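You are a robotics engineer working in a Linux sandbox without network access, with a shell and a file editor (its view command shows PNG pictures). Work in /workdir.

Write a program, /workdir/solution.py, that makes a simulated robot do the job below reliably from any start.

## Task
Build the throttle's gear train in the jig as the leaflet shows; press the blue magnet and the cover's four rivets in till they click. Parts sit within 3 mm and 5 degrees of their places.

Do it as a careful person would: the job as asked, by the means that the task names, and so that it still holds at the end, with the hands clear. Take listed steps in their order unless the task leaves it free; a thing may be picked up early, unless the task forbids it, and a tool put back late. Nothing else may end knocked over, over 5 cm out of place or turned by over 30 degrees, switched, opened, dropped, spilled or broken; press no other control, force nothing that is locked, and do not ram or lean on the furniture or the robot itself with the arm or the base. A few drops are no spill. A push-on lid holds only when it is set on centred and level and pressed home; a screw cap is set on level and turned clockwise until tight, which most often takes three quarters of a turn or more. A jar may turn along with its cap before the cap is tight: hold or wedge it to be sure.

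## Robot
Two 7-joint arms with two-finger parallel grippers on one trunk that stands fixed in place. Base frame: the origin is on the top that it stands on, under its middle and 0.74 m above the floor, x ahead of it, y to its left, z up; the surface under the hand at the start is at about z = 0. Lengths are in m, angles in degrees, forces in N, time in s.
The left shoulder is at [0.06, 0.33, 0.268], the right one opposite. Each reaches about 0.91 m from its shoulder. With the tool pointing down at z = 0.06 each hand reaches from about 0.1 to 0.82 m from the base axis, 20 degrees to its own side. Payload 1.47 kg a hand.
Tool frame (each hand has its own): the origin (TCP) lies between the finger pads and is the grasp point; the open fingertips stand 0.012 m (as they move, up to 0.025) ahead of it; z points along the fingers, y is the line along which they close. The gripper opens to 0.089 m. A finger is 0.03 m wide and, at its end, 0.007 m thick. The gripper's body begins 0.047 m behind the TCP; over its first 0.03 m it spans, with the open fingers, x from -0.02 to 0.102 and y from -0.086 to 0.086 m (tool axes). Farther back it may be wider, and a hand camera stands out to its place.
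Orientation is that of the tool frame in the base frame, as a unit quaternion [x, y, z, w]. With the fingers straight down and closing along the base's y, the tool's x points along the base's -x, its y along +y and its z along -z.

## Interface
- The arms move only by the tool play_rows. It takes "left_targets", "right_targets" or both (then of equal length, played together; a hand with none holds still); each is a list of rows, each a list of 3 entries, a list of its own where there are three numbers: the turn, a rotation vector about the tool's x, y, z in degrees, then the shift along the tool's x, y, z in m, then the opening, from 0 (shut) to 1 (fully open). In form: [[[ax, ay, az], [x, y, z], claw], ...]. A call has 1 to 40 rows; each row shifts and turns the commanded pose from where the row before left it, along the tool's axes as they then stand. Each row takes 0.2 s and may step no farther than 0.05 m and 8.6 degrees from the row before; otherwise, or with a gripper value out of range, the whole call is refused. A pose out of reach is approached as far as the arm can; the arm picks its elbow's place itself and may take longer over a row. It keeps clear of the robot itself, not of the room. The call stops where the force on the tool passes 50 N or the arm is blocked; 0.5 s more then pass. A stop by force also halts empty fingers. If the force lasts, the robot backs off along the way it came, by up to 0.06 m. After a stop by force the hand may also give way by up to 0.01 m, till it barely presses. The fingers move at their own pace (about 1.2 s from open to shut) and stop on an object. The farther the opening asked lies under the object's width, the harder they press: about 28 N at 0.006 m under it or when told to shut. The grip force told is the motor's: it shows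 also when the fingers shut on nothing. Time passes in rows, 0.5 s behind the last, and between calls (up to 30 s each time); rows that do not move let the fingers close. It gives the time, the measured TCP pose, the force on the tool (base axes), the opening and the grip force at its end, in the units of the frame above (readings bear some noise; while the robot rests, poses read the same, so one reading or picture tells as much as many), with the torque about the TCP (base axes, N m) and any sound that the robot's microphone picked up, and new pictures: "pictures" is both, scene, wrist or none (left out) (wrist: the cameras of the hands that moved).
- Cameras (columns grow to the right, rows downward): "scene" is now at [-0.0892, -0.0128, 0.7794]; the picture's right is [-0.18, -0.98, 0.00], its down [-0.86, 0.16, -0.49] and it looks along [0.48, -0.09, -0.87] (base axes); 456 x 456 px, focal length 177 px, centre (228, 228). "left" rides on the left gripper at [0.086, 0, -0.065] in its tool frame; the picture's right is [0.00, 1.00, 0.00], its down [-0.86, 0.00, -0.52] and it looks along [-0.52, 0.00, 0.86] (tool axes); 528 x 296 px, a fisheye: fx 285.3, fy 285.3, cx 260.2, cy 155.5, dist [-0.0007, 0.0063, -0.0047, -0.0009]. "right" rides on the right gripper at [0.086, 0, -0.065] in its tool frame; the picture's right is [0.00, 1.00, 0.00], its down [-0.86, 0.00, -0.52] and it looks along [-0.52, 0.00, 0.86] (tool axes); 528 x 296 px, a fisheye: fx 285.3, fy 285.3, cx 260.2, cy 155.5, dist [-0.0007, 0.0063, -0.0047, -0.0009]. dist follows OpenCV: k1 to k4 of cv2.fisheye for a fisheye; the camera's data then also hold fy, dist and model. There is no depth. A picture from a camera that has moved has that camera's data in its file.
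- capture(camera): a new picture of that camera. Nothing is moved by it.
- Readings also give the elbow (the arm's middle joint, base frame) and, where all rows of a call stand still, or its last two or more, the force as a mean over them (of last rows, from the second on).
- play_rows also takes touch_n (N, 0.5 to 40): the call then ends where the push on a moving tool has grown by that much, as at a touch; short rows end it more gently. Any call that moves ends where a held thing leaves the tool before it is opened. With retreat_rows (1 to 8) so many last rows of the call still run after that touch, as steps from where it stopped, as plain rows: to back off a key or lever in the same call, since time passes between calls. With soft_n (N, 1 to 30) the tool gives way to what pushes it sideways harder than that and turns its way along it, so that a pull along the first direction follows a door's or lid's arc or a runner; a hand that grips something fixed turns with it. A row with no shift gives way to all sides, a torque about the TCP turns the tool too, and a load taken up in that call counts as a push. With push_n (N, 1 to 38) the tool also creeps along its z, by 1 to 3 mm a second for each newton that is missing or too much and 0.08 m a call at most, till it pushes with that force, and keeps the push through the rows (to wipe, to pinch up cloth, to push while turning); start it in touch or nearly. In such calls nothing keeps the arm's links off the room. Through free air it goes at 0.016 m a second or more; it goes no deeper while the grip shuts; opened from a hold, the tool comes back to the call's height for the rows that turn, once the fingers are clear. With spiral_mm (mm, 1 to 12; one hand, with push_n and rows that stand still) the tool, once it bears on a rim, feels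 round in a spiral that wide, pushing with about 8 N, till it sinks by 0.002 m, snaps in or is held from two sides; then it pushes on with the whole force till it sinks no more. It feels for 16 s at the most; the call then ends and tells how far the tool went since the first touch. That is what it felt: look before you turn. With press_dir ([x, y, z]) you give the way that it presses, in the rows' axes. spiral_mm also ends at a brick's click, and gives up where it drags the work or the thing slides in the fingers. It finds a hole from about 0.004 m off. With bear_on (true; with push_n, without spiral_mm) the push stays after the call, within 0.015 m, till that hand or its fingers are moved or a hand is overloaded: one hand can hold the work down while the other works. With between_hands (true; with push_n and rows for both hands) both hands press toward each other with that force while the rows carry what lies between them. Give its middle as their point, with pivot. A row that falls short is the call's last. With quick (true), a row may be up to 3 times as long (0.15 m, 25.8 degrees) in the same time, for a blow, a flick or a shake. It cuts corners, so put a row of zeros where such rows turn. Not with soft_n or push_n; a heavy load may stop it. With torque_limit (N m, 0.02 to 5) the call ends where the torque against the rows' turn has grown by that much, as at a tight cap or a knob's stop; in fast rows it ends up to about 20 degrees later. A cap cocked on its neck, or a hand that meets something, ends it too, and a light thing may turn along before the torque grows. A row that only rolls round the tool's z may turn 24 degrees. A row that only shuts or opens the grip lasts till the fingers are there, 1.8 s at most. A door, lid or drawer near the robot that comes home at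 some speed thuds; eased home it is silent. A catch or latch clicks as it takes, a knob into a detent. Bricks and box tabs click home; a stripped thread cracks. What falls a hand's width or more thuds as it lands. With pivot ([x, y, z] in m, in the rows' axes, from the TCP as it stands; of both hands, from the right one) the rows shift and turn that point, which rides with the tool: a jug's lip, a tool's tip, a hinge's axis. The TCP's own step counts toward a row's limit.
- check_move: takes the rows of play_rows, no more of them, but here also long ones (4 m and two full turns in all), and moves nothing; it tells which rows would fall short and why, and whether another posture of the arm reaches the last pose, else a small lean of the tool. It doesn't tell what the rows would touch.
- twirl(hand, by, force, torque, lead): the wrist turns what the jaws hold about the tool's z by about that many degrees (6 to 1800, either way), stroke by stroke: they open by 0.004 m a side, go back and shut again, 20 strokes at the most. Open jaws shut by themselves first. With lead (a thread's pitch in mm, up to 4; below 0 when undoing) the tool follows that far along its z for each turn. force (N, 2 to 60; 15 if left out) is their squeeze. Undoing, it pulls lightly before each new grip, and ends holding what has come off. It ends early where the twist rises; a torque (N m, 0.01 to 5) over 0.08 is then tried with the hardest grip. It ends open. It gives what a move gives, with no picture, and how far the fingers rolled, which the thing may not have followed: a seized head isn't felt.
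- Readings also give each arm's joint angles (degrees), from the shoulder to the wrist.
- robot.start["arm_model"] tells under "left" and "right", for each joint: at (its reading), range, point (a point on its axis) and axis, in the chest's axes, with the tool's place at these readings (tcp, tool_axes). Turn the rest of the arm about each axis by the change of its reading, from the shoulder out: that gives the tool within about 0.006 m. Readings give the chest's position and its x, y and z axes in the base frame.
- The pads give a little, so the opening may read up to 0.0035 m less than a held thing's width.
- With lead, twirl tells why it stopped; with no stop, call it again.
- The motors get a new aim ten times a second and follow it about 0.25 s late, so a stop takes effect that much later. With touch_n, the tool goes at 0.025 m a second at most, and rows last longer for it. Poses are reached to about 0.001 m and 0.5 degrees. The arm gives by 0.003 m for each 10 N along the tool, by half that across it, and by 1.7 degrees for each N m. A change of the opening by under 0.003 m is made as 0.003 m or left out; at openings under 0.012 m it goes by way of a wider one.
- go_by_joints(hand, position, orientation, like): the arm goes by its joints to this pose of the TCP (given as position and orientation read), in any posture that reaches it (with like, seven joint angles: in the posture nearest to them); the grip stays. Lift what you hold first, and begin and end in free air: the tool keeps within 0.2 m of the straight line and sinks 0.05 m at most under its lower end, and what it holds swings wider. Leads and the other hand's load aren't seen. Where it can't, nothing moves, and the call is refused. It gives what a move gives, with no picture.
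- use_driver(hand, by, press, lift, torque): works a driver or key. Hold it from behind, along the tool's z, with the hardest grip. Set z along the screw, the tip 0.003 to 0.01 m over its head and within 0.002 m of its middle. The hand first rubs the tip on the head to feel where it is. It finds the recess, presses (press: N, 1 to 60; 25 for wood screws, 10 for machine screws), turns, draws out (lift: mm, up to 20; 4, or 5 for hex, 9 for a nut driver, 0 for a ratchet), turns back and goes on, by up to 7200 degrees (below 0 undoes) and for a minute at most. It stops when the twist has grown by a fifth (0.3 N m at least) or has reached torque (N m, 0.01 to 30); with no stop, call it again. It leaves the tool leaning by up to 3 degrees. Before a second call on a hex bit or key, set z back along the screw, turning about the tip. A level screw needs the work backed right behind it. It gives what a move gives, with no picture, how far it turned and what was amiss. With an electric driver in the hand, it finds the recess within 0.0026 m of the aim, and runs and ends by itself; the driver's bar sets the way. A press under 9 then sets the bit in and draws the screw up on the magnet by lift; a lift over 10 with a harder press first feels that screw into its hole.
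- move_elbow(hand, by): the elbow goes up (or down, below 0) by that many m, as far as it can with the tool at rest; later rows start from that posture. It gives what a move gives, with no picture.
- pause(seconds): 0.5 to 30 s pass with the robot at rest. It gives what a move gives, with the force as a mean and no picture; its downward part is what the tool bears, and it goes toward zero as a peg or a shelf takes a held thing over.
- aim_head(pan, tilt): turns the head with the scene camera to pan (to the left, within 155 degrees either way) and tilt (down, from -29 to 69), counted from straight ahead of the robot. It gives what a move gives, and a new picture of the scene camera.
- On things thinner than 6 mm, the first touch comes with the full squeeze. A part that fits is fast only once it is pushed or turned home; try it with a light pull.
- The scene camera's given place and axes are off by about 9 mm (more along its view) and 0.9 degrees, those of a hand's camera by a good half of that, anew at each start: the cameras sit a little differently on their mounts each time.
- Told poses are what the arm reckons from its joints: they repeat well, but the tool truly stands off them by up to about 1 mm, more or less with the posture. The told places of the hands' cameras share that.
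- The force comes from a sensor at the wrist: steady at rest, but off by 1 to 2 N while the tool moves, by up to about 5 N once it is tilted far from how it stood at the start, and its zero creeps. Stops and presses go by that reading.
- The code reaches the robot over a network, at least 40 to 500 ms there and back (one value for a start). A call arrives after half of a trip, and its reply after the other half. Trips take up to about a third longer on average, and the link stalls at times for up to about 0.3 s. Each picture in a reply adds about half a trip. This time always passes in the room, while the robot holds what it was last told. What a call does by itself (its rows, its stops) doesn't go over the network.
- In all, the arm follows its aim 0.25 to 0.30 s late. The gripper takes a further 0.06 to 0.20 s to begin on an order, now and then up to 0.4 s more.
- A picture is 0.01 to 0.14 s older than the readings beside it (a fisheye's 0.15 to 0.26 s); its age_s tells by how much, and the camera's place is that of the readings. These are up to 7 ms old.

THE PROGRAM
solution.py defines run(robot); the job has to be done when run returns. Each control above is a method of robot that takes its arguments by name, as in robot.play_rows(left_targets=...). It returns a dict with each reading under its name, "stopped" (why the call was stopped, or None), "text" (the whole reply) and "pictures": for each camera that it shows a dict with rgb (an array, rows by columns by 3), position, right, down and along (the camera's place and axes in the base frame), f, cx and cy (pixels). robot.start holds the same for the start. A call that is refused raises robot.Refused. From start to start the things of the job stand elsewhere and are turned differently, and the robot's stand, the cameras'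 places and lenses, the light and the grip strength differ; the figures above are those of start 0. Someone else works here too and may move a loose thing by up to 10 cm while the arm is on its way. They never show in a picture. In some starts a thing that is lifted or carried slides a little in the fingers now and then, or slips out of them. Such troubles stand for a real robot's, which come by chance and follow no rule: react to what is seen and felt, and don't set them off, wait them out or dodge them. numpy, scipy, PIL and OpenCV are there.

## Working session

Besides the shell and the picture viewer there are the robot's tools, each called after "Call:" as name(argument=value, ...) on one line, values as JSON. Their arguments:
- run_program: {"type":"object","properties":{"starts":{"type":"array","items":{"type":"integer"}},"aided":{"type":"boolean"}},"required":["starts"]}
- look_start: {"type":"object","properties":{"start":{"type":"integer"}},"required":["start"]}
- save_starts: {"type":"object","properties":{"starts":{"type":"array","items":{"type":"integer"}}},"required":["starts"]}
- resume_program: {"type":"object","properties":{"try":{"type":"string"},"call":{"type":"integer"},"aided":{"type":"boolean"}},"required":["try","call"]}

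Start 0 reads:
t: 0.0
left_position: [0.4173, 0.2016, 0.2996]
left_orientation: [-0.001, 1.0, 0.0, 0.0]
left_contact_force: [0.0, 0.0, 0.0]
left_wrist_torque: [0.0, 0.0, 0.0]
left_gripper_width: 0.0888
left_grip_force: 0.0
left_joint angles: [38.4, -20.1, -15.8, 124.5, -5.6, 75.0, -155.0]
left_elbow: [0.027, 0.374, 0.5611]
right_position: [0.3684, -0.133, 0.3514]
right_orientation: [0.0, 1.0, 0.0, 0.0]
right_contact_force: [0.0, 0.0, 0.0]
right_wrist_torque: [0.0, 0.0, 0.0]
right_gripper_width: 0.0888
right_grip_force: 0.0
right_joint angles: [59.6, -23.6, -21.2, 117.9, -8.3, 84.3, -139.2]
right_elbow: [0.0401, -0.4019, 0.5561]
chest position: [-0.0, -0.0001, 0.2681]
chest axes: [[1.0, 0.0004, 0.0], [-0.0004, 1.0, 0.0], [0.0, 0.0, 1.0]]
head pan, tilt: [-10.3, 60.9]
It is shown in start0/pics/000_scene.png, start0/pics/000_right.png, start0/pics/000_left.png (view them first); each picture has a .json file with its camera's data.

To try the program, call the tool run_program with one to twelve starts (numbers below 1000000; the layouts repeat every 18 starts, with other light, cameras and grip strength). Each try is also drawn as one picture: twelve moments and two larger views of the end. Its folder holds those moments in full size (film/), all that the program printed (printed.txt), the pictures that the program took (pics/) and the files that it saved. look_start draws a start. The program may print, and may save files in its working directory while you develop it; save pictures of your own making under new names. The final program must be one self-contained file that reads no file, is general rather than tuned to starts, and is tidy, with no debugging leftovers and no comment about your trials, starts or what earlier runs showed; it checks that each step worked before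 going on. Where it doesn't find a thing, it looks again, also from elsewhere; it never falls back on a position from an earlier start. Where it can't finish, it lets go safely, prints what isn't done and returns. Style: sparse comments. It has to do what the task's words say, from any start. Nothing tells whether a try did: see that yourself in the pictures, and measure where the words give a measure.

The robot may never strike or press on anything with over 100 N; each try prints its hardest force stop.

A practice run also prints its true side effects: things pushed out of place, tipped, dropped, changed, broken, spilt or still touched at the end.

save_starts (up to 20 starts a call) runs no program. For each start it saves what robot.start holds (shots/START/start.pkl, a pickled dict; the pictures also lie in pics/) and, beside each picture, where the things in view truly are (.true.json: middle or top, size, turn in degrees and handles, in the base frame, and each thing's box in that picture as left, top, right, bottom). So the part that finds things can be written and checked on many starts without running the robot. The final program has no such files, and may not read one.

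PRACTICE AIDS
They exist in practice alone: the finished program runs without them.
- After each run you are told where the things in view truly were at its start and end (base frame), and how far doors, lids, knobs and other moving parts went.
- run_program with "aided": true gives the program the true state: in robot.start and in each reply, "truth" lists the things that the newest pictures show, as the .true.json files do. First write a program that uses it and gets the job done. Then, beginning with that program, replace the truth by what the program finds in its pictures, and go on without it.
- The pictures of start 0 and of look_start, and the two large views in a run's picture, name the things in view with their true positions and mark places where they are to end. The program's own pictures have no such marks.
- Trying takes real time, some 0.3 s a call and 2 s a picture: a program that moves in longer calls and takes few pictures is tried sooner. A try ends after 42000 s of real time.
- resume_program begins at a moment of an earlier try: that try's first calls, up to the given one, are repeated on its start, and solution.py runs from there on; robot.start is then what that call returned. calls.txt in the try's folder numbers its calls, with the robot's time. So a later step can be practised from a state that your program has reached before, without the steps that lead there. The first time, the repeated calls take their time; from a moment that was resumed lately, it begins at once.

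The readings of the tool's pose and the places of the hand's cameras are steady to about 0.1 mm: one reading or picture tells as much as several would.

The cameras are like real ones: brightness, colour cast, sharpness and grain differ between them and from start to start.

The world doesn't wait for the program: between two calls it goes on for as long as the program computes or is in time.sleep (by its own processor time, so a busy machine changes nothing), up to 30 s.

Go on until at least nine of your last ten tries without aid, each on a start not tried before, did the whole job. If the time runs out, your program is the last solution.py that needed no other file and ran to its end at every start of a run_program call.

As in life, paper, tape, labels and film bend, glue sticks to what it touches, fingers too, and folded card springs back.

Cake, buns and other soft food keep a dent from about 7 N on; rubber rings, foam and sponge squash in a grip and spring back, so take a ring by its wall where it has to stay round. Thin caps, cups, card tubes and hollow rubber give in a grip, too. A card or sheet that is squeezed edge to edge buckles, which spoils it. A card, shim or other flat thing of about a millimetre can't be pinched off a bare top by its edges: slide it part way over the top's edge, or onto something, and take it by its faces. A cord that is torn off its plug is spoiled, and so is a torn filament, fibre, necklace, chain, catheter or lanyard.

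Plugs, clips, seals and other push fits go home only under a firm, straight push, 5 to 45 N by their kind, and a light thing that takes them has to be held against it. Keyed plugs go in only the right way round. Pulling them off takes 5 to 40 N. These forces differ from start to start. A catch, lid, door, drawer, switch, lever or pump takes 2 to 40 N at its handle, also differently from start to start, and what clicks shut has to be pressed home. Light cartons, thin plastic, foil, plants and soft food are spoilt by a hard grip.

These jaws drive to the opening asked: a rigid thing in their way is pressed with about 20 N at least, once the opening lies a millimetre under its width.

```bash
cd /workdir; ls -laR . | head -50; nproc; free -g; python3 -c "import numpy, scipy, cv2, PIL; print(numpy.__version__, scipy.__version__, cv2.__version__, PIL.__version__)"; cat start0/pics/*.json
```

```text
.:
total 16
drwxr-xr-x  4 agent agent 4096 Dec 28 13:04 .
drwxr-xr-x 22 root  root  4096 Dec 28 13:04 ..
drwxr-xr-x  2 agent agent 4096 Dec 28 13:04 pics
drwxr-xr-x  3 agent agent 4096 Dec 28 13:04 start0

./pics:
total 8
drwxr-xr-x 2 agent agent 4096 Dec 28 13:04 .
drwxr-xr-x 4 agent agent 4096 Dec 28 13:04 ..

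./start0:
total 12
drwxr-xr-x 3 agent agent 4096 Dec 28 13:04 .
drwxr-xr-x 4 agent agent 4096 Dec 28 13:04 ..
drwxr-xr-x 2 agent agent 4096 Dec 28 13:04 pics

./start0/pics:
total 772
drwxr-xr-x 2 agent agent   4096 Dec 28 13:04 .
drwxr-xr-x 3 agent agent   4096 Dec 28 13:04 ..
-rw-r--r-- 1 agent agent    271 Jan  1  1970 000_left.json
-rw-r--r-- 1 agent agent 231231 Jan  1  1970 000_left.png
-rw-r--r-- 1 agent agent    274 Jan  1  1970 000_right.json
-rw-r--r-- 1 agent agent 231385 Jan  1  1970 000_right.png
-rw-r--r-- 1 agent agent    200 Jan  1  1970 000_scene.json
-rw-r--r-- 1 agent agent 302584 Jan  1  1970 000_scene.png
2
               total        used        free      shared  buff/cache   available
Mem:               3           0           3           0           0           3
Swap:              0           0           0
2.3.5 1.16.1 4.12.0 12.3.0
{"position": [0.33, 0.2022, 0.364], "right": [-0.0007, 1.0, 0.0016], "down": [0.8561, -0.0001, 0.5167], "along": [0.5167, 0.0018, -0.8561], "f": 285.3, "cx": 260.2, "cy": 155.5, "fy": 285.3, "dist": [-0.0007, 0.0063, -0.0047, -0.0009], "model": "fisheye", "age_s": 0.177}{"position": [0.2817, -0.1331, 0.4164], "right": [0.0009, 1.0, 0.0019], "down": [0.8568, -0.0018, 0.5157], "along": [0.5157, 0.0011, -0.8568], "f": 285.3, "cx": 260.2, "cy": 155.5, "fy": 285.3, "dist": [-0.0007, 0.0063, -0.0047, -0.0009], "model": "fisheye", "age_s": 0.181}{"position": [-0.0892, -0.0128, 0.7794], "right": [-0.1784, -0.984, 0.0], "down": [-0.8593, 0.1558, -0.4871], "along": [0.4793, -0.0869, -0.8734], "f": 177.2, "cx": 228.0, "cy": 228.0, "age_s": 0.027}
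```

View /workdir/start0/pics/000_scene.png

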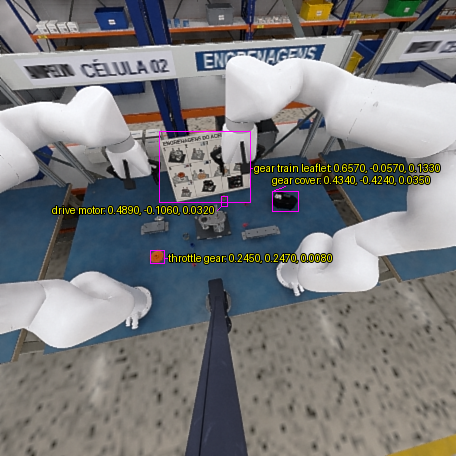

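View /workdir/start0/pics/000_right.png

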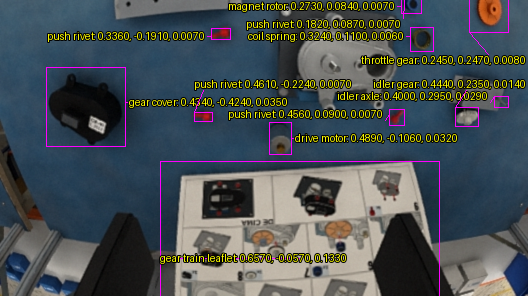

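View /workdir/start0/pics/000_left.png

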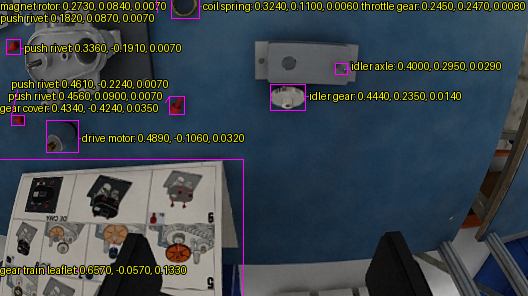

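Call:
save_starts(starts=[0,1,2,3,4,5,6,7,8,9,10,11,12,13,14,15,16,17])

```text
shots/0: start.pkl, pics/000_scene.true.json, pics/000_right.true.json, pics/000_left.true.json
shots/1: start.pkl, pics/000_scene.true.json, pics/000_right.true.json, pics/000_left.true.json
shots/2: start.pkl, pics/000_scene.true.json, pics/000_right.true.json, pics/000_left.true.json
shots/3: start.pkl, pics/000_scene.true.json, pics/000_right.true.json, pics/000_left.true.json
shots/4: start.pkl, pics/000_scene.true.json, pics/000_right.true.json, pics/000_left.true.json
shots/5: start.pkl, pics/000_scene.true.json, pics/000_right.true.json, pics/000_left.true.json
shots/6: start.pkl, pics/000_scene.true.json, pics/000_right.true.json, pics/000_left.true.json
shots/7: start.pkl, pics/000_scene.true.json, pics/000_right.true.json, pics/000_left.true.json
shots/8: start.pkl, pics/000_scene.true.json, pics/000_right.true.json, pics/000_left.true.json
shots/9: start.pkl, pics/000_scene.true.json, pics/000_right.true.json, pics/000_left.true.json
shots/10: start.pkl, pics/000_scene.true.json, pics/000_right.true.json, pics/000_left.true.json
shots/11: start.pkl, pics/000_scene.true.json, pics/000_right.true.json, pics/000_left.true.json
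shots/12: start.pkl, pics/000_scene.true.json, pics/000_right.true.json, pics/000_left.true.json
shots/13: start.pkl, pics/000_scene.true.json, pics/000_right.true.json, pics/000_left.true.json
shots/14: start.pkl, pics/000_scene.true.json, pics/000_right.true.json, pics/000_left.true.json
shots/15: start.pkl, pics/000_scene.true.json, pics/000_right.true.json, pics/000_left.true.json
shots/16: start.pkl, pics/000_scene.true.json, pics/000_right.true.json, pics/000_left.true.json
shots/17: start.pkl, pics/000_scene.true.json, pics/000_right.true.json, pics/000_left.true.json
```

Call:
look_start(start=1)

```text
t: 0.0
left_position: [0.366, 0.1391, 0.3482]
left_orientation: [0.0, 1.0, 0.0, 0.0]
left_contact_force: [0.0, 0.0, 0.0]
left_wrist_torque: [0.0, 0.0, 0.0]
left_gripper_width: 0.0888
left_grip_force: 0.0
left_joint angles: [61.3, -25.1, -22.8, 119.3, -9.5, 84.1, -138.6]
left_elbow: [0.0389, 0.4101, 0.5539]
right_position: [0.4305, -0.2794, 0.3623]
right_orientation: [0.0, 1.0, 0.0, 0.0]
right_contact_force: [0.0, 0.0, 0.0]
right_wrist_torque: [0.0, 0.0, 0.0]
right_gripper_width: 0.0888
right_grip_force: 0.0
right_joint angles: [88.5, -45.0, -51.7, 112.2, -34.1, 97.9, -138.7]
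right_elbow: [0.096, -0.5149, 0.4981]
chest position: [-0.0001, 0.0001, 0.2679]
chest axes: [[1.0, 0.0004, 0.0], [-0.0004, 1.0, 0.0], [0.0, 0.0, 1.0]]
head pan, tilt: [-16.2, 64.3]
pictures: runs/002_start1/pics/000_scene.png, runs/002_start1/pics/000_right.png, runs/002_start1/pics/000_left.png
```

```bash
cd /workdir; for f in shots/0/pics/*.true.json; do echo $f; cat $f; echo; done; python3 -c "
import pickle
d=pickle.load(open('shots/0/start.pkl','rb'))
for k,v in d.items():
    if k=='pictures':
        for c,p in v.items(): print(c,{a:(b.shape if a=='rgb' else b) for a,b in p.items()})
    else: print(k,':',v)
"
```

```text
shots/0/pics/000_left.true.json
{"time_s": 0.0, "things": [{"name": "drive motor", "centre": [0.489, -0.106, 0.032], "size": [0.03, 0.03, 0.064], "yaw": -82.0, "tilt": 0, "foot_top_z": [0.0, 0.064], "box": [46, 120, 78, 152]}, {"name": "idler axle", "centre": [0.4, 0.295, 0.029], "size": [0.006, 0.006, 0.046], "yaw": -90.0, "tilt": 0, "foot_top_z": [0.006, 0.052], "box": [335, 63, 347, 74]}, {"name": "coil spring", "centre": [0.324, 0.11, 0.006], "size": [0.032, 0.032, 0.012], "yaw": -151.0, "tilt": 0, "foot_top_z": [0.0, 0.012], "box": [171, -9, 199, 18]}, {"name": "throttle gear", "centre": [0.245, 0.247, 0.008], "size": [0.057, 0.057, 0.016], "yaw": 172.0, "tilt": 0, "foot_top_z": [0.0, 0.016], "box": [274, -85, 330, -35]}, {"name": "idler gear", "centre": [0.444, 0.235, 0.014], "size": [0.041, 0.041, 0.027], "yaw": 157.0, "tilt": 42, "foot_top_z": [-0.013, 0.041], "box": [270, 84, 305, 110]}, {"name": "gear cover", "centre": [0.434, -0.424, 0.035], "size": [0.125, 0.121, 0.069], "yaw": 62.0, "tilt": 0, "foot_top_z": [0.0, 0.069], "box": [-62, 78, -16, 148]}, {"name": "magnet rotor", "centre": [0.273, 0.084, 0.007], "size": [0.02, 0.02, 0.013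], "yaw": 11.0, "tilt": 0, "foot_top_z": [0.0, 0.013], "box": [152, -44, 174, -24]}, {"name": "push rivet", "centre": [0.182, 0.087, 0.007], "size": [0.014, 0.014, 0.026], "yaw": 28.0, "tilt": 90, "foot_top_z": [0.0, 0.014], "box": [150, -112, 175, -89]}, {"name": "push rivet", "centre": [0.456, 0.09, 0.007], "size": [0.014, 0.014, 0.026], "yaw": 145.0, "tilt": 90, "foot_top_z": [0.0, 0.014], "box": [169, 96, 184, 114]}, {"name": "push rivet", "centre": [0.336, -0.191, 0.007], "size": [0.014, 0.014, 0.026], "yaw": -77.0, "tilt": 90, "foot_top_z": [0.0, 0.014], "box": [6, 39, 20, 54]}, {"name": "push rivet", "centre": [0.461, -0.224, 0.007], "size": [0.014, 0.014, 0.026], "yaw": -100.0, "tilt": 90, "foot_top_z": [0.0, 0.014], "box": [11, 115, 24, 125]}, {"name": "gear train leaflet", "centre": [0.657, -0.057, 0.133], "size": [0.42, 0.193, 0.265], "yaw": -86.0, "tilt": 0, "foot_top_z": [0.0, 0.265], "box": [-31, 159, 243, 387]}]}
shots/0/pics/000_right.true.json
{"time_s": 0.0, "things": [{"name": "drive motor", "centre": [0.489, -0.106, 0.032], "size": [0.03, 0.03, 0.064], "yaw": -82.0, "tilt": 0, "foot_top_z": [0.0, 0.064], "box": [269, 122, 291, 154]}, {"name": "idler axle", "centre": [0.4, 0.295, 0.029], "size": [0.006, 0.006, 0.046], "yaw": -90.0, "tilt": 0, "foot_top_z": [0.006, 0.052], "box": [494, 96, 508, 107]}, {"name": "coil spring", "centre": [0.324, 0.11, 0.006], "size": [0.032, 0.032, 0.012], "yaw": -151.0, "tilt": 0, "foot_top_z": [0.0, 0.012], "box": [410, 27, 433, 51]}, {"name": "throttle gear", "centre": [0.245, 0.247, 0.008], "size": [0.057, 0.057, 0.016], "yaw": 172.0, "tilt": 0, "foot_top_z": [0.0, 0.016], "box": [469, -17, 508, 32]}, {"name": "idler gear", "centre": [0.444, 0.235, 0.014], "size": [0.041, 0.041, 0.027], "yaw": 157.0, "tilt": 42, "foot_top_z":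 [-0.013, 0.041], "box": [455, 107, 478, 126]}, {"name": "gear cover", "centre": [0.434, -0.424, 0.035], "size": [0.125, 0.121, 0.069], "yaw": 62.0, "tilt": 0, "foot_top_z": [0.0, 0.069], "box": [46, 67, 125, 146]}, {"name": "magnet rotor", "centre": [0.273, 0.084, 0.007], "size": [0.02, 0.02, 0.013], "yaw": 11.0, "tilt": 0, "foot_top_z": [0.0, 0.013], "box": [401, -5, 421, 13]}, {"name": "push rivet", "centre": [0.182, 0.087, 0.007], "size": [0.014, 0.014, 0.026], "yaw": 28.0, "tilt": 90, "foot_top_z": [0.0, 0.014], "box": [407, -65, 424, -44]}, {"name": "push rivet", "centre": [0.456, 0.09, 0.007], "size": [0.014, 0.014, 0.026], "yaw": 145.0, "tilt": 90, "foot_top_z": [0.0, 0.014], "box": [389, 109, 404, 125]}, {"name": "push rivet", "centre": [0.336, -0.191, 0.007], "size": [0.014, 0.014, 0.026], "yaw": -77.0, "tilt": 90, "foot_top_z": [0.0, 0.014], "box": [211, 28, 230, 39]}, {"name": "push rivet", "centre": [0.461, -0.224, 0.007], "size": [0.014, 0.014, 0.026], "yaw": -100.0, "tilt": 90, "foot_top_z": [0.0, 0.014], "box": [194, 112, 212, 121]}, {"name": "gear train leaflet", "centre": [0.657, -0.057, 0.133], "size": [0.42, 0.193, 0.265], "yaw": -86.0, "tilt": 0, "foot_top_z": [0.0, 0.265], "box": [160, 161, 439, 353]}]}
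shots/0/pics/000_scene.true.json
{"time_s": 0.0, "things": [{"name": "drive motor", "centre": [0.489, -0.106, 0.032], "size": [0.03, 0.03, 0.064], "yaw": -82.0, "tilt": 0, "foot_top_z": [0.0, 0.064], "box": [221, 196, 227, 206]}, {"name": "idler axle", "centre": [0.4, 0.295, 0.029], "size": [0.006, 0.006, 0.046], "yaw": -90.0, "tilt": 0, "foot_top_z": [0.006, 0.052]}, {"name": "coil spring", "centre": [0.324, 0.11, 0.006], "size": [0.032, 0.032, 0.012], "yaw": -151.0, "tilt": 0, "foot_top_z": [0.0, 0.012]}, {"name": "throttle gear", "centre": [0.245, 0.247, 0.008], "size": [0.057, 0.057, 0.016], "yaw": 172.0, "tilt": 0, "foot_top_z": [0.0, 0.016], "box": [150, 250, 164, 263]}, {"name": "idler gear", "centre": [0.444, 0.235, 0.014], "size": [0.041, 0.041, 0.027], "yaw": 157.0, "tilt": 42, "foot_top_z": [-0.013, 0.041]}, {"name": "gear cover", "centre": [0.434, -0.424, 0.035], "size": [0.125, 0.121, 0.069], "yaw": 62.0, "tilt": 0, "foot_top_z": [0.0, 0.069], "box": [272, 191, 298, 211]}, {"name": "magnet rotor", "centre": [0.273, 0.084, 0.007], "size": [0.02, 0.02, 0.013], "yaw": 11.0, "tilt": 0, "foot_top_z": [0.0, 0.013]}, {"name": "push rivet", "centre": [0.182, 0.087, 0.007], "size": [0.014, 0.014, 0.026], "yaw": 28.0, "tilt": 90, "foot_top_z": [0.0, 0.014]}, {"name": "push rivet", "centre": [0.456, 0.09, 0.007], "size": [0.014, 0.014, 0.026], "yaw": 145.0, "tilt": 90, "foot_top_z": [0.0, 0.014]}, {"name": "push rivet", "centre": [0.336, -0.191, 0.007], "size": [0.014, 0.014, 0.026], "yaw": -77.0, "tilt": 90, "foot_top_z": [0.0, 0.014]}, {"name": "push rivet", "centre": [0.461, -0.224, 0.007], "size": [0.014, 0.014, 0.026], "yaw": -100.0, "tilt": 90, "foot_top_z": [0.0, 0.014]}, {"name": "gear train leaflet", "centre": [0.657, -0.057, 0.133], "size": [0.42, 0.193, 0.265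], "yaw": -86.0, "tilt": 0, "foot_top_z": [0.0, 0.265], "box": [159, 131, 250, 202]}]}
stopped : None
text : t: 0.0
left_position: [0.4173, 0.2016, 0.2996]
left_orientation: [-0.001, 1.0, 0.0, 0.0]
left_contact_force: [0.0, 0.0, 0.0]
left_wrist_torque: [0.0, 0.0, 0.0]
left_gripper_width: 0.0888
left_grip_force: 0.0
left_joint angles: [38.4, -20.1, -15.8, 124.5, -5.6, 75.0, -155.0]
left_elbow: [0.027, 0.374, 0.5611]
right_position: [0.3684, -0.133, 0.3514]
right_orientation: [0.0, 1.0, 0.0, 0.0]
right_contact_force: [0.0, 0.0, 0.0]
right_wrist_torque: [0.0, 0.0, 0.0]
right_gripper_width: 0.0888
right_grip_force: 0.0
right_joint angles: [59.6, -23.6, -21.2, 117.9, -8.3, 84.3, -139.2]
right_elbow: [0.0401, -0.4019, 0.5561]
chest position: [-0.0, -0.0001, 0.2681]
chest axes: [[1.0, 0.0004, 0.0], [-0.0004, 1.0, 0.0], [0.0, 0.0, 1.0]]
head pan, tilt: [-10.3, 60.9]
t : 0.0
left_position : [0.4173, 0.2016, 0.2996]
left_orientation : [-0.001, 1.0, 0.0, 0.0]
left_contact_force : [0.0, 0.0, 0.0]
left_wrist_torque : [0.0, 0.0, 0.0]
left_gripper_width : 0.0888
left_grip_force : 0.0
left_joint angles : [38.4, -20.1, -15.8, 124.5, -5.6, 75.0, -155.0]
left_elbow : [0.027, 0.374, 0.5611]
right_position : [0.3684, -0.133, 0.3514]
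right_orientation : [0.0, 1.0, 0.0, 0.0]
right_contact_force : [0.0, 0.0, 0.0]
right_wrist_torque : [0.0, 0.0, 0.0]
right_gripper_width : 0.0888
right_grip_force : 0.0
right_joint angles : [59.6, -23.6, -21.2, 117.9, -8.3, 84.3, -139.2]
right_elbow : [0.0401, -0.4019, 0.5561]
chest position : [-0.0, -0.0001, 0.2681]
chest axes : [[1.0, 0.0004, 0.0], [-0.0004, 1.0, 0.0], [0.0, 0.0, 1.0]]
head pan, tilt : [-10.3, 60.9]
scene {'position': array([-0.0892, -0.0128,  0.7794]), 'right': array([-0.1784, -0.984 ,  0.    ]), 'down': array([-0.8593,  0.1558, -0.4871]), 'along': array([ 0.4793, -0.0869, -0.8734]), 'f': 177.2, 'cx': 228.0, 'cy': 228.0, 'age_s': 0.027, 'rgb': (456, 456, 3)}
right {'position': array([ 0.2817, -0.1331,  0.4164]), 'right': array([9.0e-04, 1.0e+00, 1.9e-03]), 'down': array([ 0.8568, -0.0018,  0.5157]), 'along': array([ 0.5157,  0.0011, -0.8568]), 'f': 285.3, 'cx': 260.2, 'cy': 155.5, 'fy': 285.3, 'dist': array([-0.0007,  0.0063, -0.0047, -0.0009]), 'model': 'fisheye', 'age_s': 0.181, 'rgb': (296, 528, 3)}
left {'position': array([0.33  , 0.2022, 0.364 ]), 'right': array([-7.0e-04,  1.0e+00,  1.6e-03]), 'down': array([ 8.561e-01, -1.000e-04,  5.167e-01]), 'along': array([ 0.5167,  0.0018, -0.8561]), 'f': 285.3, 'cx': 260.2, 'cy': 155.5, 'fy': 285.3, 'dist': array([-0.0007,  0.0063, -0.0047, -0.0009]), 'model': 'fisheye', 'age_s': 0.177, 'rgb': (296, 528, 3)}
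arm_model : {'left': {'at': [38.37, -20.13, -15.8, 124.5, -5.61, 74.98, -155.0], 'range': [[-175.0, 175.0], [-116.0, 118.0], [-175.0, 175.0], [-3.0, 181.0], [-175.0, 175.0], [-95.0, 178.0], [-175.0, 175.0]], 'point': [[0.06, 0.33, 0.0], [0.06, 0.33, 0.0], [-0.0191, 0.3926, 0.2751], [0.027, 0.3744, 0.2925], [0.3483, 0.2333, 0.2783], [0.3483, 0.2333, 0.2783], [0.4172, 0.2013, 0.1813]], 'axis': [[0.0, 0.0, -1.0], [0.6208, 0.784, 0.0], [0.2698, -0.2136, -0.9389], [0.3968, 0.9131, -0.0937], [-0.8758, 0.4072, 0.259], [0.4218, 0.9067, 0.0006], [-0.0004, -0.0005, 1.0]], 'slides': [False, False, False, False, False, False, False], 'tcp': [0.4173, 0.2014, 0.0315], 'tool_axes': [[-1.0, -0.001, -0.0004], [-0.001, 1.0, 0.0005], [0.0004, 0.0005, -1.0]]}, 'right': {'at': [59.55, -23.6, -21.24, 117.92, -8.31, 84.3, -139.18], 'range': [[-175.0, 175.0], [-116.0, 118.0], [-175.0, 175.0], [-3.0, 181.0], [-175.0, 175.0], [-95.0, 178.0], [-175.0, 175.0]], 'point': [[0.06, -0.33, 0.0], [0.06, -0.33, 0.0], [0.0006, -0.4311, 0.2685], [0.0397, -0.4021, 0.2881], [0.3109, -0.183, 0.3303], [0.3109, -0.183, 0.3303], [0.3683, -0.1333, 0.2333]], 'axis': [[0.0, 0.0, 1.0], [-0.8621, 0.5068, 0.0], [-0.2028, -0.3451, 0.9164], [-0.6353, 0.7585, 0.145], [0.7534, 0.65, -0.0995], [-0.6532, 0.7572, 0.0011], [-0.0008, 0.0008, -1.0]], 'slides': [False, False, False, False, False, False, False], 'tcp': [0.3682, -0.1332, 0.0835], 'tool_axes': [[-1.0, 0.0007, 0.0008], [0.0007, 1.0, 0.0008], [-0.0008, 0.0008, -1.0]]}}
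```

View /workdir/runs/002_start1/pics/000_scene.png

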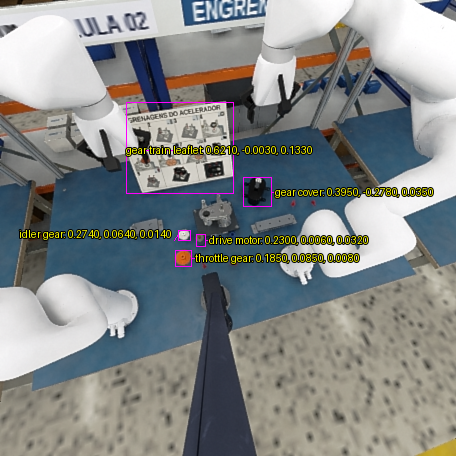

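```bash
cd /workdir; python3 -c "
import json,pickle
for s in range(18):
    T={}
    seen=[]
    for c in ['scene','left','right']:
        for t in json.load(open(f'shots/{s}/pics/000_{c}.true.json'))['things']:
            k=(t['name'],tuple(t['centre']))
            if k not in seen: seen.append(k); T[k]=t
    d=pickle.load(open(f'shots/{s}/start.pkl','rb'))
    print('--',s,d['left_position'],d['right_position'],d['chest position'])
    print('; '.join('%s %.3f %.3f %.3f y%d t%d'%(k[0].split()[0][:4]+k[0].split()[1][:2],*k[1],t['yaw'],t['tilt']) for k,t in T.items()))
"
```

```text
-- 0 [0.4173, 0.2016, 0.2996] [0.3684, -0.133, 0.3514] [-0.0, -0.0001, 0.2681]
drivmo 0.489 -0.106 0.032 y-82 t0; idleax 0.400 0.295 0.029 y-90 t0; coilsp 0.324 0.110 0.006 y-151 t0; throge 0.245 0.247 0.008 y172 t0; idlege 0.444 0.235 0.014 y157 t42; gearco 0.434 -0.424 0.035 y62 t0; magnro 0.273 0.084 0.007 y11 t0; pushri 0.182 0.087 0.007 y28 t90; pushri 0.456 0.090 0.007 y145 t90; pushri 0.336 -0.191 0.007 y-77 t90; pushri 0.461 -0.224 0.007 y-100 t90; geartr 0.657 -0.057 0.133 y-86 t0
-- 1 [0.366, 0.1391, 0.3482] [0.4305, -0.2794, 0.3623] [-0.0001, 0.0001, 0.2679]
drivmo 0.230 0.006 0.032 y37 t0; idleax 0.350 0.245 0.029 y-90 t0; throge 0.185 0.085 0.008 y38 t0; idlege 0.274 0.064 0.014 y-43 t0; gearco 0.395 -0.278 0.035 y-31 t0; magnro 0.226 -0.123 0.007 y-19 t0; pushri 0.304 -0.422 0.007 y-35 t90; pushri 0.112 -0.095 0.007 y82 t90; pushri 0.277 -0.506 0.007 y177 t90; pushri 0.136 0.015 0.007 y13 t90; geartr 0.621 -0.003 0.133 y-92 t0
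-- 2 [0.4169, 0.2011, 0.2894] [0.3486, -0.1781, 0.3948] [0.0001, 0.0002, 0.2677]
drivmo 0.247 0.140 0.032 y-120 t0; idleax 0.350 0.345 0.029 y-90 t0; coilsp 0.204 0.047 0.006 y-161 t0; throge 0.474 0.281 0.008 y88 t0; idlege 0.385 0.131 0.014 y-134 t0; gearco 0.409 -0.306 0.035 y158 t0; magnro 0.465 -0.193 0.007 y-79 t0; pushri 0.199 -0.353 0.007 y-118 t90; pushri 0.119 0.023 0.007 y-87 t90; pushri 0.211 -0.077 0.007 y115 t90; pushri 0.291 -0.248 0.007 y-120 t90; geartr 0.617 -0.017 0.133 y-90 t0
-- 3 [0.4091, 0.3425, 0.2949] [0.5262, -0.0552, 0.3492] [0.0001, 0.0002, 0.2681]
drivmo 0.431 0.276 0.032 y83 t0; idleax 0.350 0.395 0.029 y-90 t0; coilsp 0.157 0.230 0.006 y-123 t0; throge 0.403 0.496 0.008 y136 t0; idlege 0.296 0.227 0.014 y8 t0; gearco 0.349 -0.274 0.035 y1 t0; magnro 0.240 -0.020 0.007 y71 t0; pushri 0.442 0.059 0.007 y145 t90; pushri 0.388 -0.039 0.007 y-20 t90; pushri 0.459 0.000 0.007 y53 t90; pushri 0.176 -0.034 0.007 y-1 t90; geartr 0.607 0.072 0.133 y-89 t0
-- 4 [0.3565, 0.1618, 0.3342] [0.439, -0.146, 0.2897] [-0.0, 0.0001, 0.2678]
drivmo 0.474 0.026 0.032 y110 t0; idleax 0.400 0.395 0.029 y-90 t0; coilsp 0.203 0.089 0.006 y91 t0; throge 0.455 0.236 0.008 y-42 t0; idlege 0.490 0.232 0.014 y4 t0; gearco 0.154 -0.121 0.035 y157 t0; magnro 0.494 -0.106 0.007 y55 t0; pushri 0.359 0.229 0.007 y-78 t90; pushri 0.338 -0.060 0.007 y20 t90; pushri 0.318 -0.025 0.013 y-95 t180; pushri 0.178 -0.269 0.007 y-31 t90; geartr 0.663 0.084 0.133 y-94 t0
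-- 5 [0.3818, 0.2618, 0.3804] [0.376, -0.1088, 0.349] [-0.0, -0.0002, 0.268]
drivmo 0.474 0.349 0.032 y99 t0; idleax 0.400 0.295 0.029 y-90 t0; coilsp 0.173 0.272 0.006 y-110 t0; throge 0.163 0.052 0.008 y-32 t0; idlege 0.240 0.138 0.014 y104 t0; gearco 0.407 -0.385 0.035 y166 t0; magnro 0.415 -0.257 0.007 y-52 t0; pushri 0.473 -0.123 0.007 y64 t90; pushri 0.223 -0.021 0.007 y77 t90; pushri 0.390 -0.167 0.007 y113 t90; pushri 0.464 -0.204 0.007 y-33 t90; geartr 0.605 0.067 0.133 y-88 t0
-- 6 [0.3232, 0.221, 0.3795] [0.3844, -0.0738, 0.2904] [0.0001, -0.0, 0.2681]
drivmo 0.304 0.415 0.032 y172 t0; idleax 0.400 0.345 0.029 y-90 t0; coilsp 0.321 0.266 0.006 y-63 t0; throge 0.231 0.226 0.008 y176 t0; idlege 0.184 0.094 0.014 y-130 t0; gearco 0.397 -0.183 0.035 y-70 t0; magnro 0.350 0.127 0.007 y-92 t0; pushri 0.389 0.177 0.007 y165 t90; pushri 0.240 -0.348 0.007 y-145 t90; pushri 0.246 0.027 0.007 y30 t90; pushri 0.328 -0.296 0.007 y-129 t90; geartr 0.641 0.115 0.133 y-101 t0
-- 7 [0.3542, 0.1668, 0.3651] [0.3554, -0.1642, 0.364] [0.0001, -0.0001, 0.2681]
drivmo 0.370 0.241 0.032 y112 t0; idleax 0.300 0.295 0.029 y-90 t0; coilsp 0.172 0.094 0.006 y149 t0; throge 0.078 0.209 0.008 y-13 t0; idlege 0.188 0.010 0.014 y-167 t0; gearco 0.383 -0.376 0.035 y-87 t0; magnro 0.114 -0.048 0.007 y162 t0; pushri 0.187 -0.038 0.007 y155 t90; pushri 0.348 -0.133 0.007 y19 t90; pushri 0.343 -0.194 0.007 y-35 t90; pushri 0.422 -0.116 0.007 y64 t90; geartr 0.562 -0.029 0.133 y-90 t0
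-- 8 [0.3918, 0.2467, 0.3466] [0.5294, -0.0856, 0.3671] [0.0001, -0.0001, 0.2679]
drivmo 0.253 0.206 0.032 y175 t0; idleax 0.300 0.395 0.029 y-90 t0; coilsp 0.388 0.260 0.006 y99 t0; throge 0.169 0.272 0.008 y138 t0; idlege 0.141 0.146 0.014 y-136 t0; gearco 0.278 -0.255 0.035 y75 t0; magnro 0.417 0.196 0.007 y120 t0; pushri 0.250 -0.078 0.007 y-111 t90; pushri 0.404 -0.194 0.007 y105 t90; pushri 0.250 -0.142 0.007 y-76 t90; pushri 0.380 -0.090 0.007 y-42 t90; geartr 0.560 0.030 0.133 y-85 t0
-- 9 [0.3828, 0.2592, 0.3681] [0.3689, -0.1303, 0.3678] [-0.0001, -0.0, 0.2679]
drivmo 0.303 0.151 0.032 y-127 t0; idleax 0.400 0.295 0.029 y-90 t0; coilsp 0.257 0.300 0.006 y132 t0; throge 0.492 0.134 0.008 y74 t0; idlege 0.193 0.000 0.014 y38 t0; gearco 0.447 -0.340 0.035 y20 t0; magnro 0.452 0.014 0.007 y109 t0; pushri 0.283 0.100 0.007 y134 t90; pushri 0.481 -0.155 0.007 y-105 t90; pushri 0.379 -0.168 0.007 y18 t90; pushri 0.187 -0.059 0.007 y-143 t90; geartr 0.669 -0.084 0.133 y-86 t0
-- 10 [0.3788, 0.0996, 0.3797] [0.3342, -0.2035, 0.382] [-0.0001, 0.0001, 0.268]
drivmo 0.286 0.098 0.032 y-94 t0; idleax 0.145 0.138 0.029 y-45 t0; coilsp 0.398 -0.025 0.006 y-32 t0; throge 0.177 0.303 0.008 y-136 t0; idlege 0.109 -0.004 0.014 y8 t0; gearco 0.540 -0.205 0.035 y133 t0; magnro 0.235 0.012 0.007 y13 t0; pushri 0.168 -0.138 0.007 y-152 t90; pushri 0.458 -0.041 0.007 y-93 t90; pushri 0.375 -0.479 0.007 y-16 t90; pushri 0.461 -0.150 0.007 y35 t90; geartr 0.593 0.045 0.133 y-48 t0
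-- 11 [0.3053, 0.2463, 0.3832] [0.53, -0.038, 0.2919] [-0.0002, 0.0, 0.268]
drivmo 0.433 0.512 0.032 y-178 t0; idleax 0.300 0.445 0.029 y-90 t0; coilsp 0.398 0.033 0.006 y-105 t0; throge 0.166 0.317 0.008 y-149 t0; idlege 0.199 0.259 0.014 y-102 t0; gearco 0.210 -0.294 0.035 y154 t0; magnro 0.404 0.178 0.007 y170 t0; pushri 0.374 0.105 0.007 y144 t90; pushri 0.389 -0.095 0.007 y76 t90; pushri 0.151 0.168 0.007 y-165 t90; pushri 0.292 -0.096 0.007 y-17 t90; geartr 0.559 0.035 0.133 y-90 t0
-- 12 [0.3903, 0.0306, 0.3172] [0.3943, -0.242, 0.3223] [0.0001, -0.0, 0.268]
drivmo 0.350 -0.152 0.032 y138 t0; idleax 0.300 0.295 0.029 y-90 t0; coilsp 0.358 -0.036 0.006 y168 t0; throge 0.058 0.136 0.008 y-122 t0; idlege 0.225 0.314 0.014 y103 t0; gearco 0.347 -0.341 0.035 y51 t0; magnro 0.047 -0.094 0.007 y-140 t0; pushri 0.179 -0.119 0.007 y42 t90; pushri 0.128 -0.242 0.007 y-30 t90; pushri 0.282 -0.177 0.007 y47 t90; pushri 0.415 -0.210 0.007 y53 t90; geartr 0.540 0.074 0.133 y-79 t0
-- 13 [0.371, 0.1248, 0.3872] [0.3721, -0.1222, 0.3194] [-0.0001, -0.0001, 0.2679]
drivmo 0.467 0.273 0.032 y16 t0; idleax 0.400 0.345 0.029 y-90 t0; coilsp 0.206 0.163 0.006 y-76 t0; throge 0.301 0.267 0.008 y-63 t0; idlege 0.312 0.252 0.020 y122 t0; gearco 0.448 -0.122 0.035 y20 t0; magnro 0.165 -0.053 0.007 y-86 t0; pushri 0.277 0.046 0.007 y-128 t90; pushri 0.259 -0.383 0.007 y-31 t90; pushri 0.387 -0.297 0.007 y11 t90; pushri 0.501 -0.248 0.007 y110 t90; geartr 0.662 0.115 0.133 y-86 t0
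-- 14 [0.3822, 0.0836, 0.3441] [0.3202, -0.2256, 0.3973] [0.0001, -0.0002, 0.2679]
drivmo 0.359 -0.004 0.032 y33 t0; idleax 0.400 0.195 0.029 y-90 t0; coilsp 0.408 0.310 0.006 y121 t0; throge 0.319 0.189 0.008 y-177 t0; idlege 0.240 0.208 0.014 y-74 t0; gearco 0.418 -0.425 0.035 y179 t0; magnro 0.211 -0.191 0.007 y5 t0; pushri 0.303 -0.506 0.007 y104 t90; pushri 0.442 -0.290 0.007 y-111 t90; pushri 0.246 -0.340 0.007 y-72 t90; pushri 0.437 -0.209 0.010 y-18 t109; geartr 0.641 -0.232 0.133 y-91 t0
-- 15 [0.4429, 0.4382, 0.3059] [0.3918, 0.0072, 0.3907] [-0.0, -0.0001, 0.2681]
drivmo 0.302 0.261 0.032 y-78 t0; idleax 0.400 0.445 0.029 y-90 t0; coilsp 0.273 0.133 0.006 y162 t0; throge 0.475 0.370 0.008 y-9 t0; idlege 0.507 0.199 0.014 y-57 t0; gearco 0.448 -0.201 0.035 y58 t0; magnro 0.265 0.076 0.007 y35 t0; pushri 0.452 -0.051 0.007 y104 t90; pushri 0.188 -0.023 0.007 y66 t90; pushri 0.236 0.231 0.007 y-25 t90; pushri 0.181 0.185 0.007 y-54 t90; geartr 0.656 0.134 0.133 y-89 t0
-- 16 [0.359, 0.156, 0.3834] [0.3596, -0.1554, 0.3788] [-0.0001, 0.0001, 0.268]
drivmo 0.158 0.219 0.032 y10 t0; idleax 0.400 0.345 0.029 y-90 t0; coilsp 0.524 0.170 0.006 y-48 t0; throge 0.317 0.232 0.008 y-44 t0; idlege 0.285 -0.013 0.014 y-86 t0; gearco 0.456 -0.134 0.035 y-147 t0; magnro 0.227 -0.232 0.007 y-5 t0; pushri 0.518 0.088 0.007 y143 t90; pushri 0.498 0.004 0.007 y-169 t90; pushri 0.144 -0.101 0.007 y-100 t90; pushri 0.226 0.019 0.007 y-6 t90; geartr 0.676 -0.060 0.133 y-93 t0
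-- 17 [0.4277, 0.4126, 0.3236] [0.3888, -0.0478, 0.3223] [0.0, -0.0001, 0.2683]
drivmo 0.143 0.185 0.032 y35 t0; idleax 0.300 0.445 0.029 y-90 t0; coilsp 0.106 -0.025 0.006 y-157 t0; throge 0.167 0.404 0.008 y-85 t0; idlege 0.348 0.381 0.014 y-111 t0; gearco 0.409 -0.176 0.035 y-44 t0; magnro 0.086 0.057 0.007 y-34 t0; pushri 0.072 0.162 0.007 y-12 t90; pushri 0.278 -0.172 0.007 y18 t90; pushri 0.137 0.028 0.007 y58 t90; pushri 0.333 -0.041 0.007 y173 t90; geartr 0.544 0.152 0.133 y-87 t0
```

```bash
cd /workdir; mkdir -p v; python3 -c "
import pickle,cv2,numpy as np
ims=[]
for s in range(18):
    d=pickle.load(open(f'shots/{s}/start.pkl','rb'))
    im=d['pictures']['scene']['rgb'][100:320,90:370]
    im=cv2.resize(im,None,fx=2,fy=2,interpolation=cv2.INTER_CUBIC)
    cv2.putText(im,str(s),(5,25),0,1,(255,255,0),2)
    ims.append(im)
for k in range(2):
    m=np.vstack([np.hstack(ims[k*9+r*3:k*9+r*3+3]) for r in range(3)])
    cv2.imwrite(f'v/scenes{k}.png',m[...,::-1])
"
```

```text
(no output)
```

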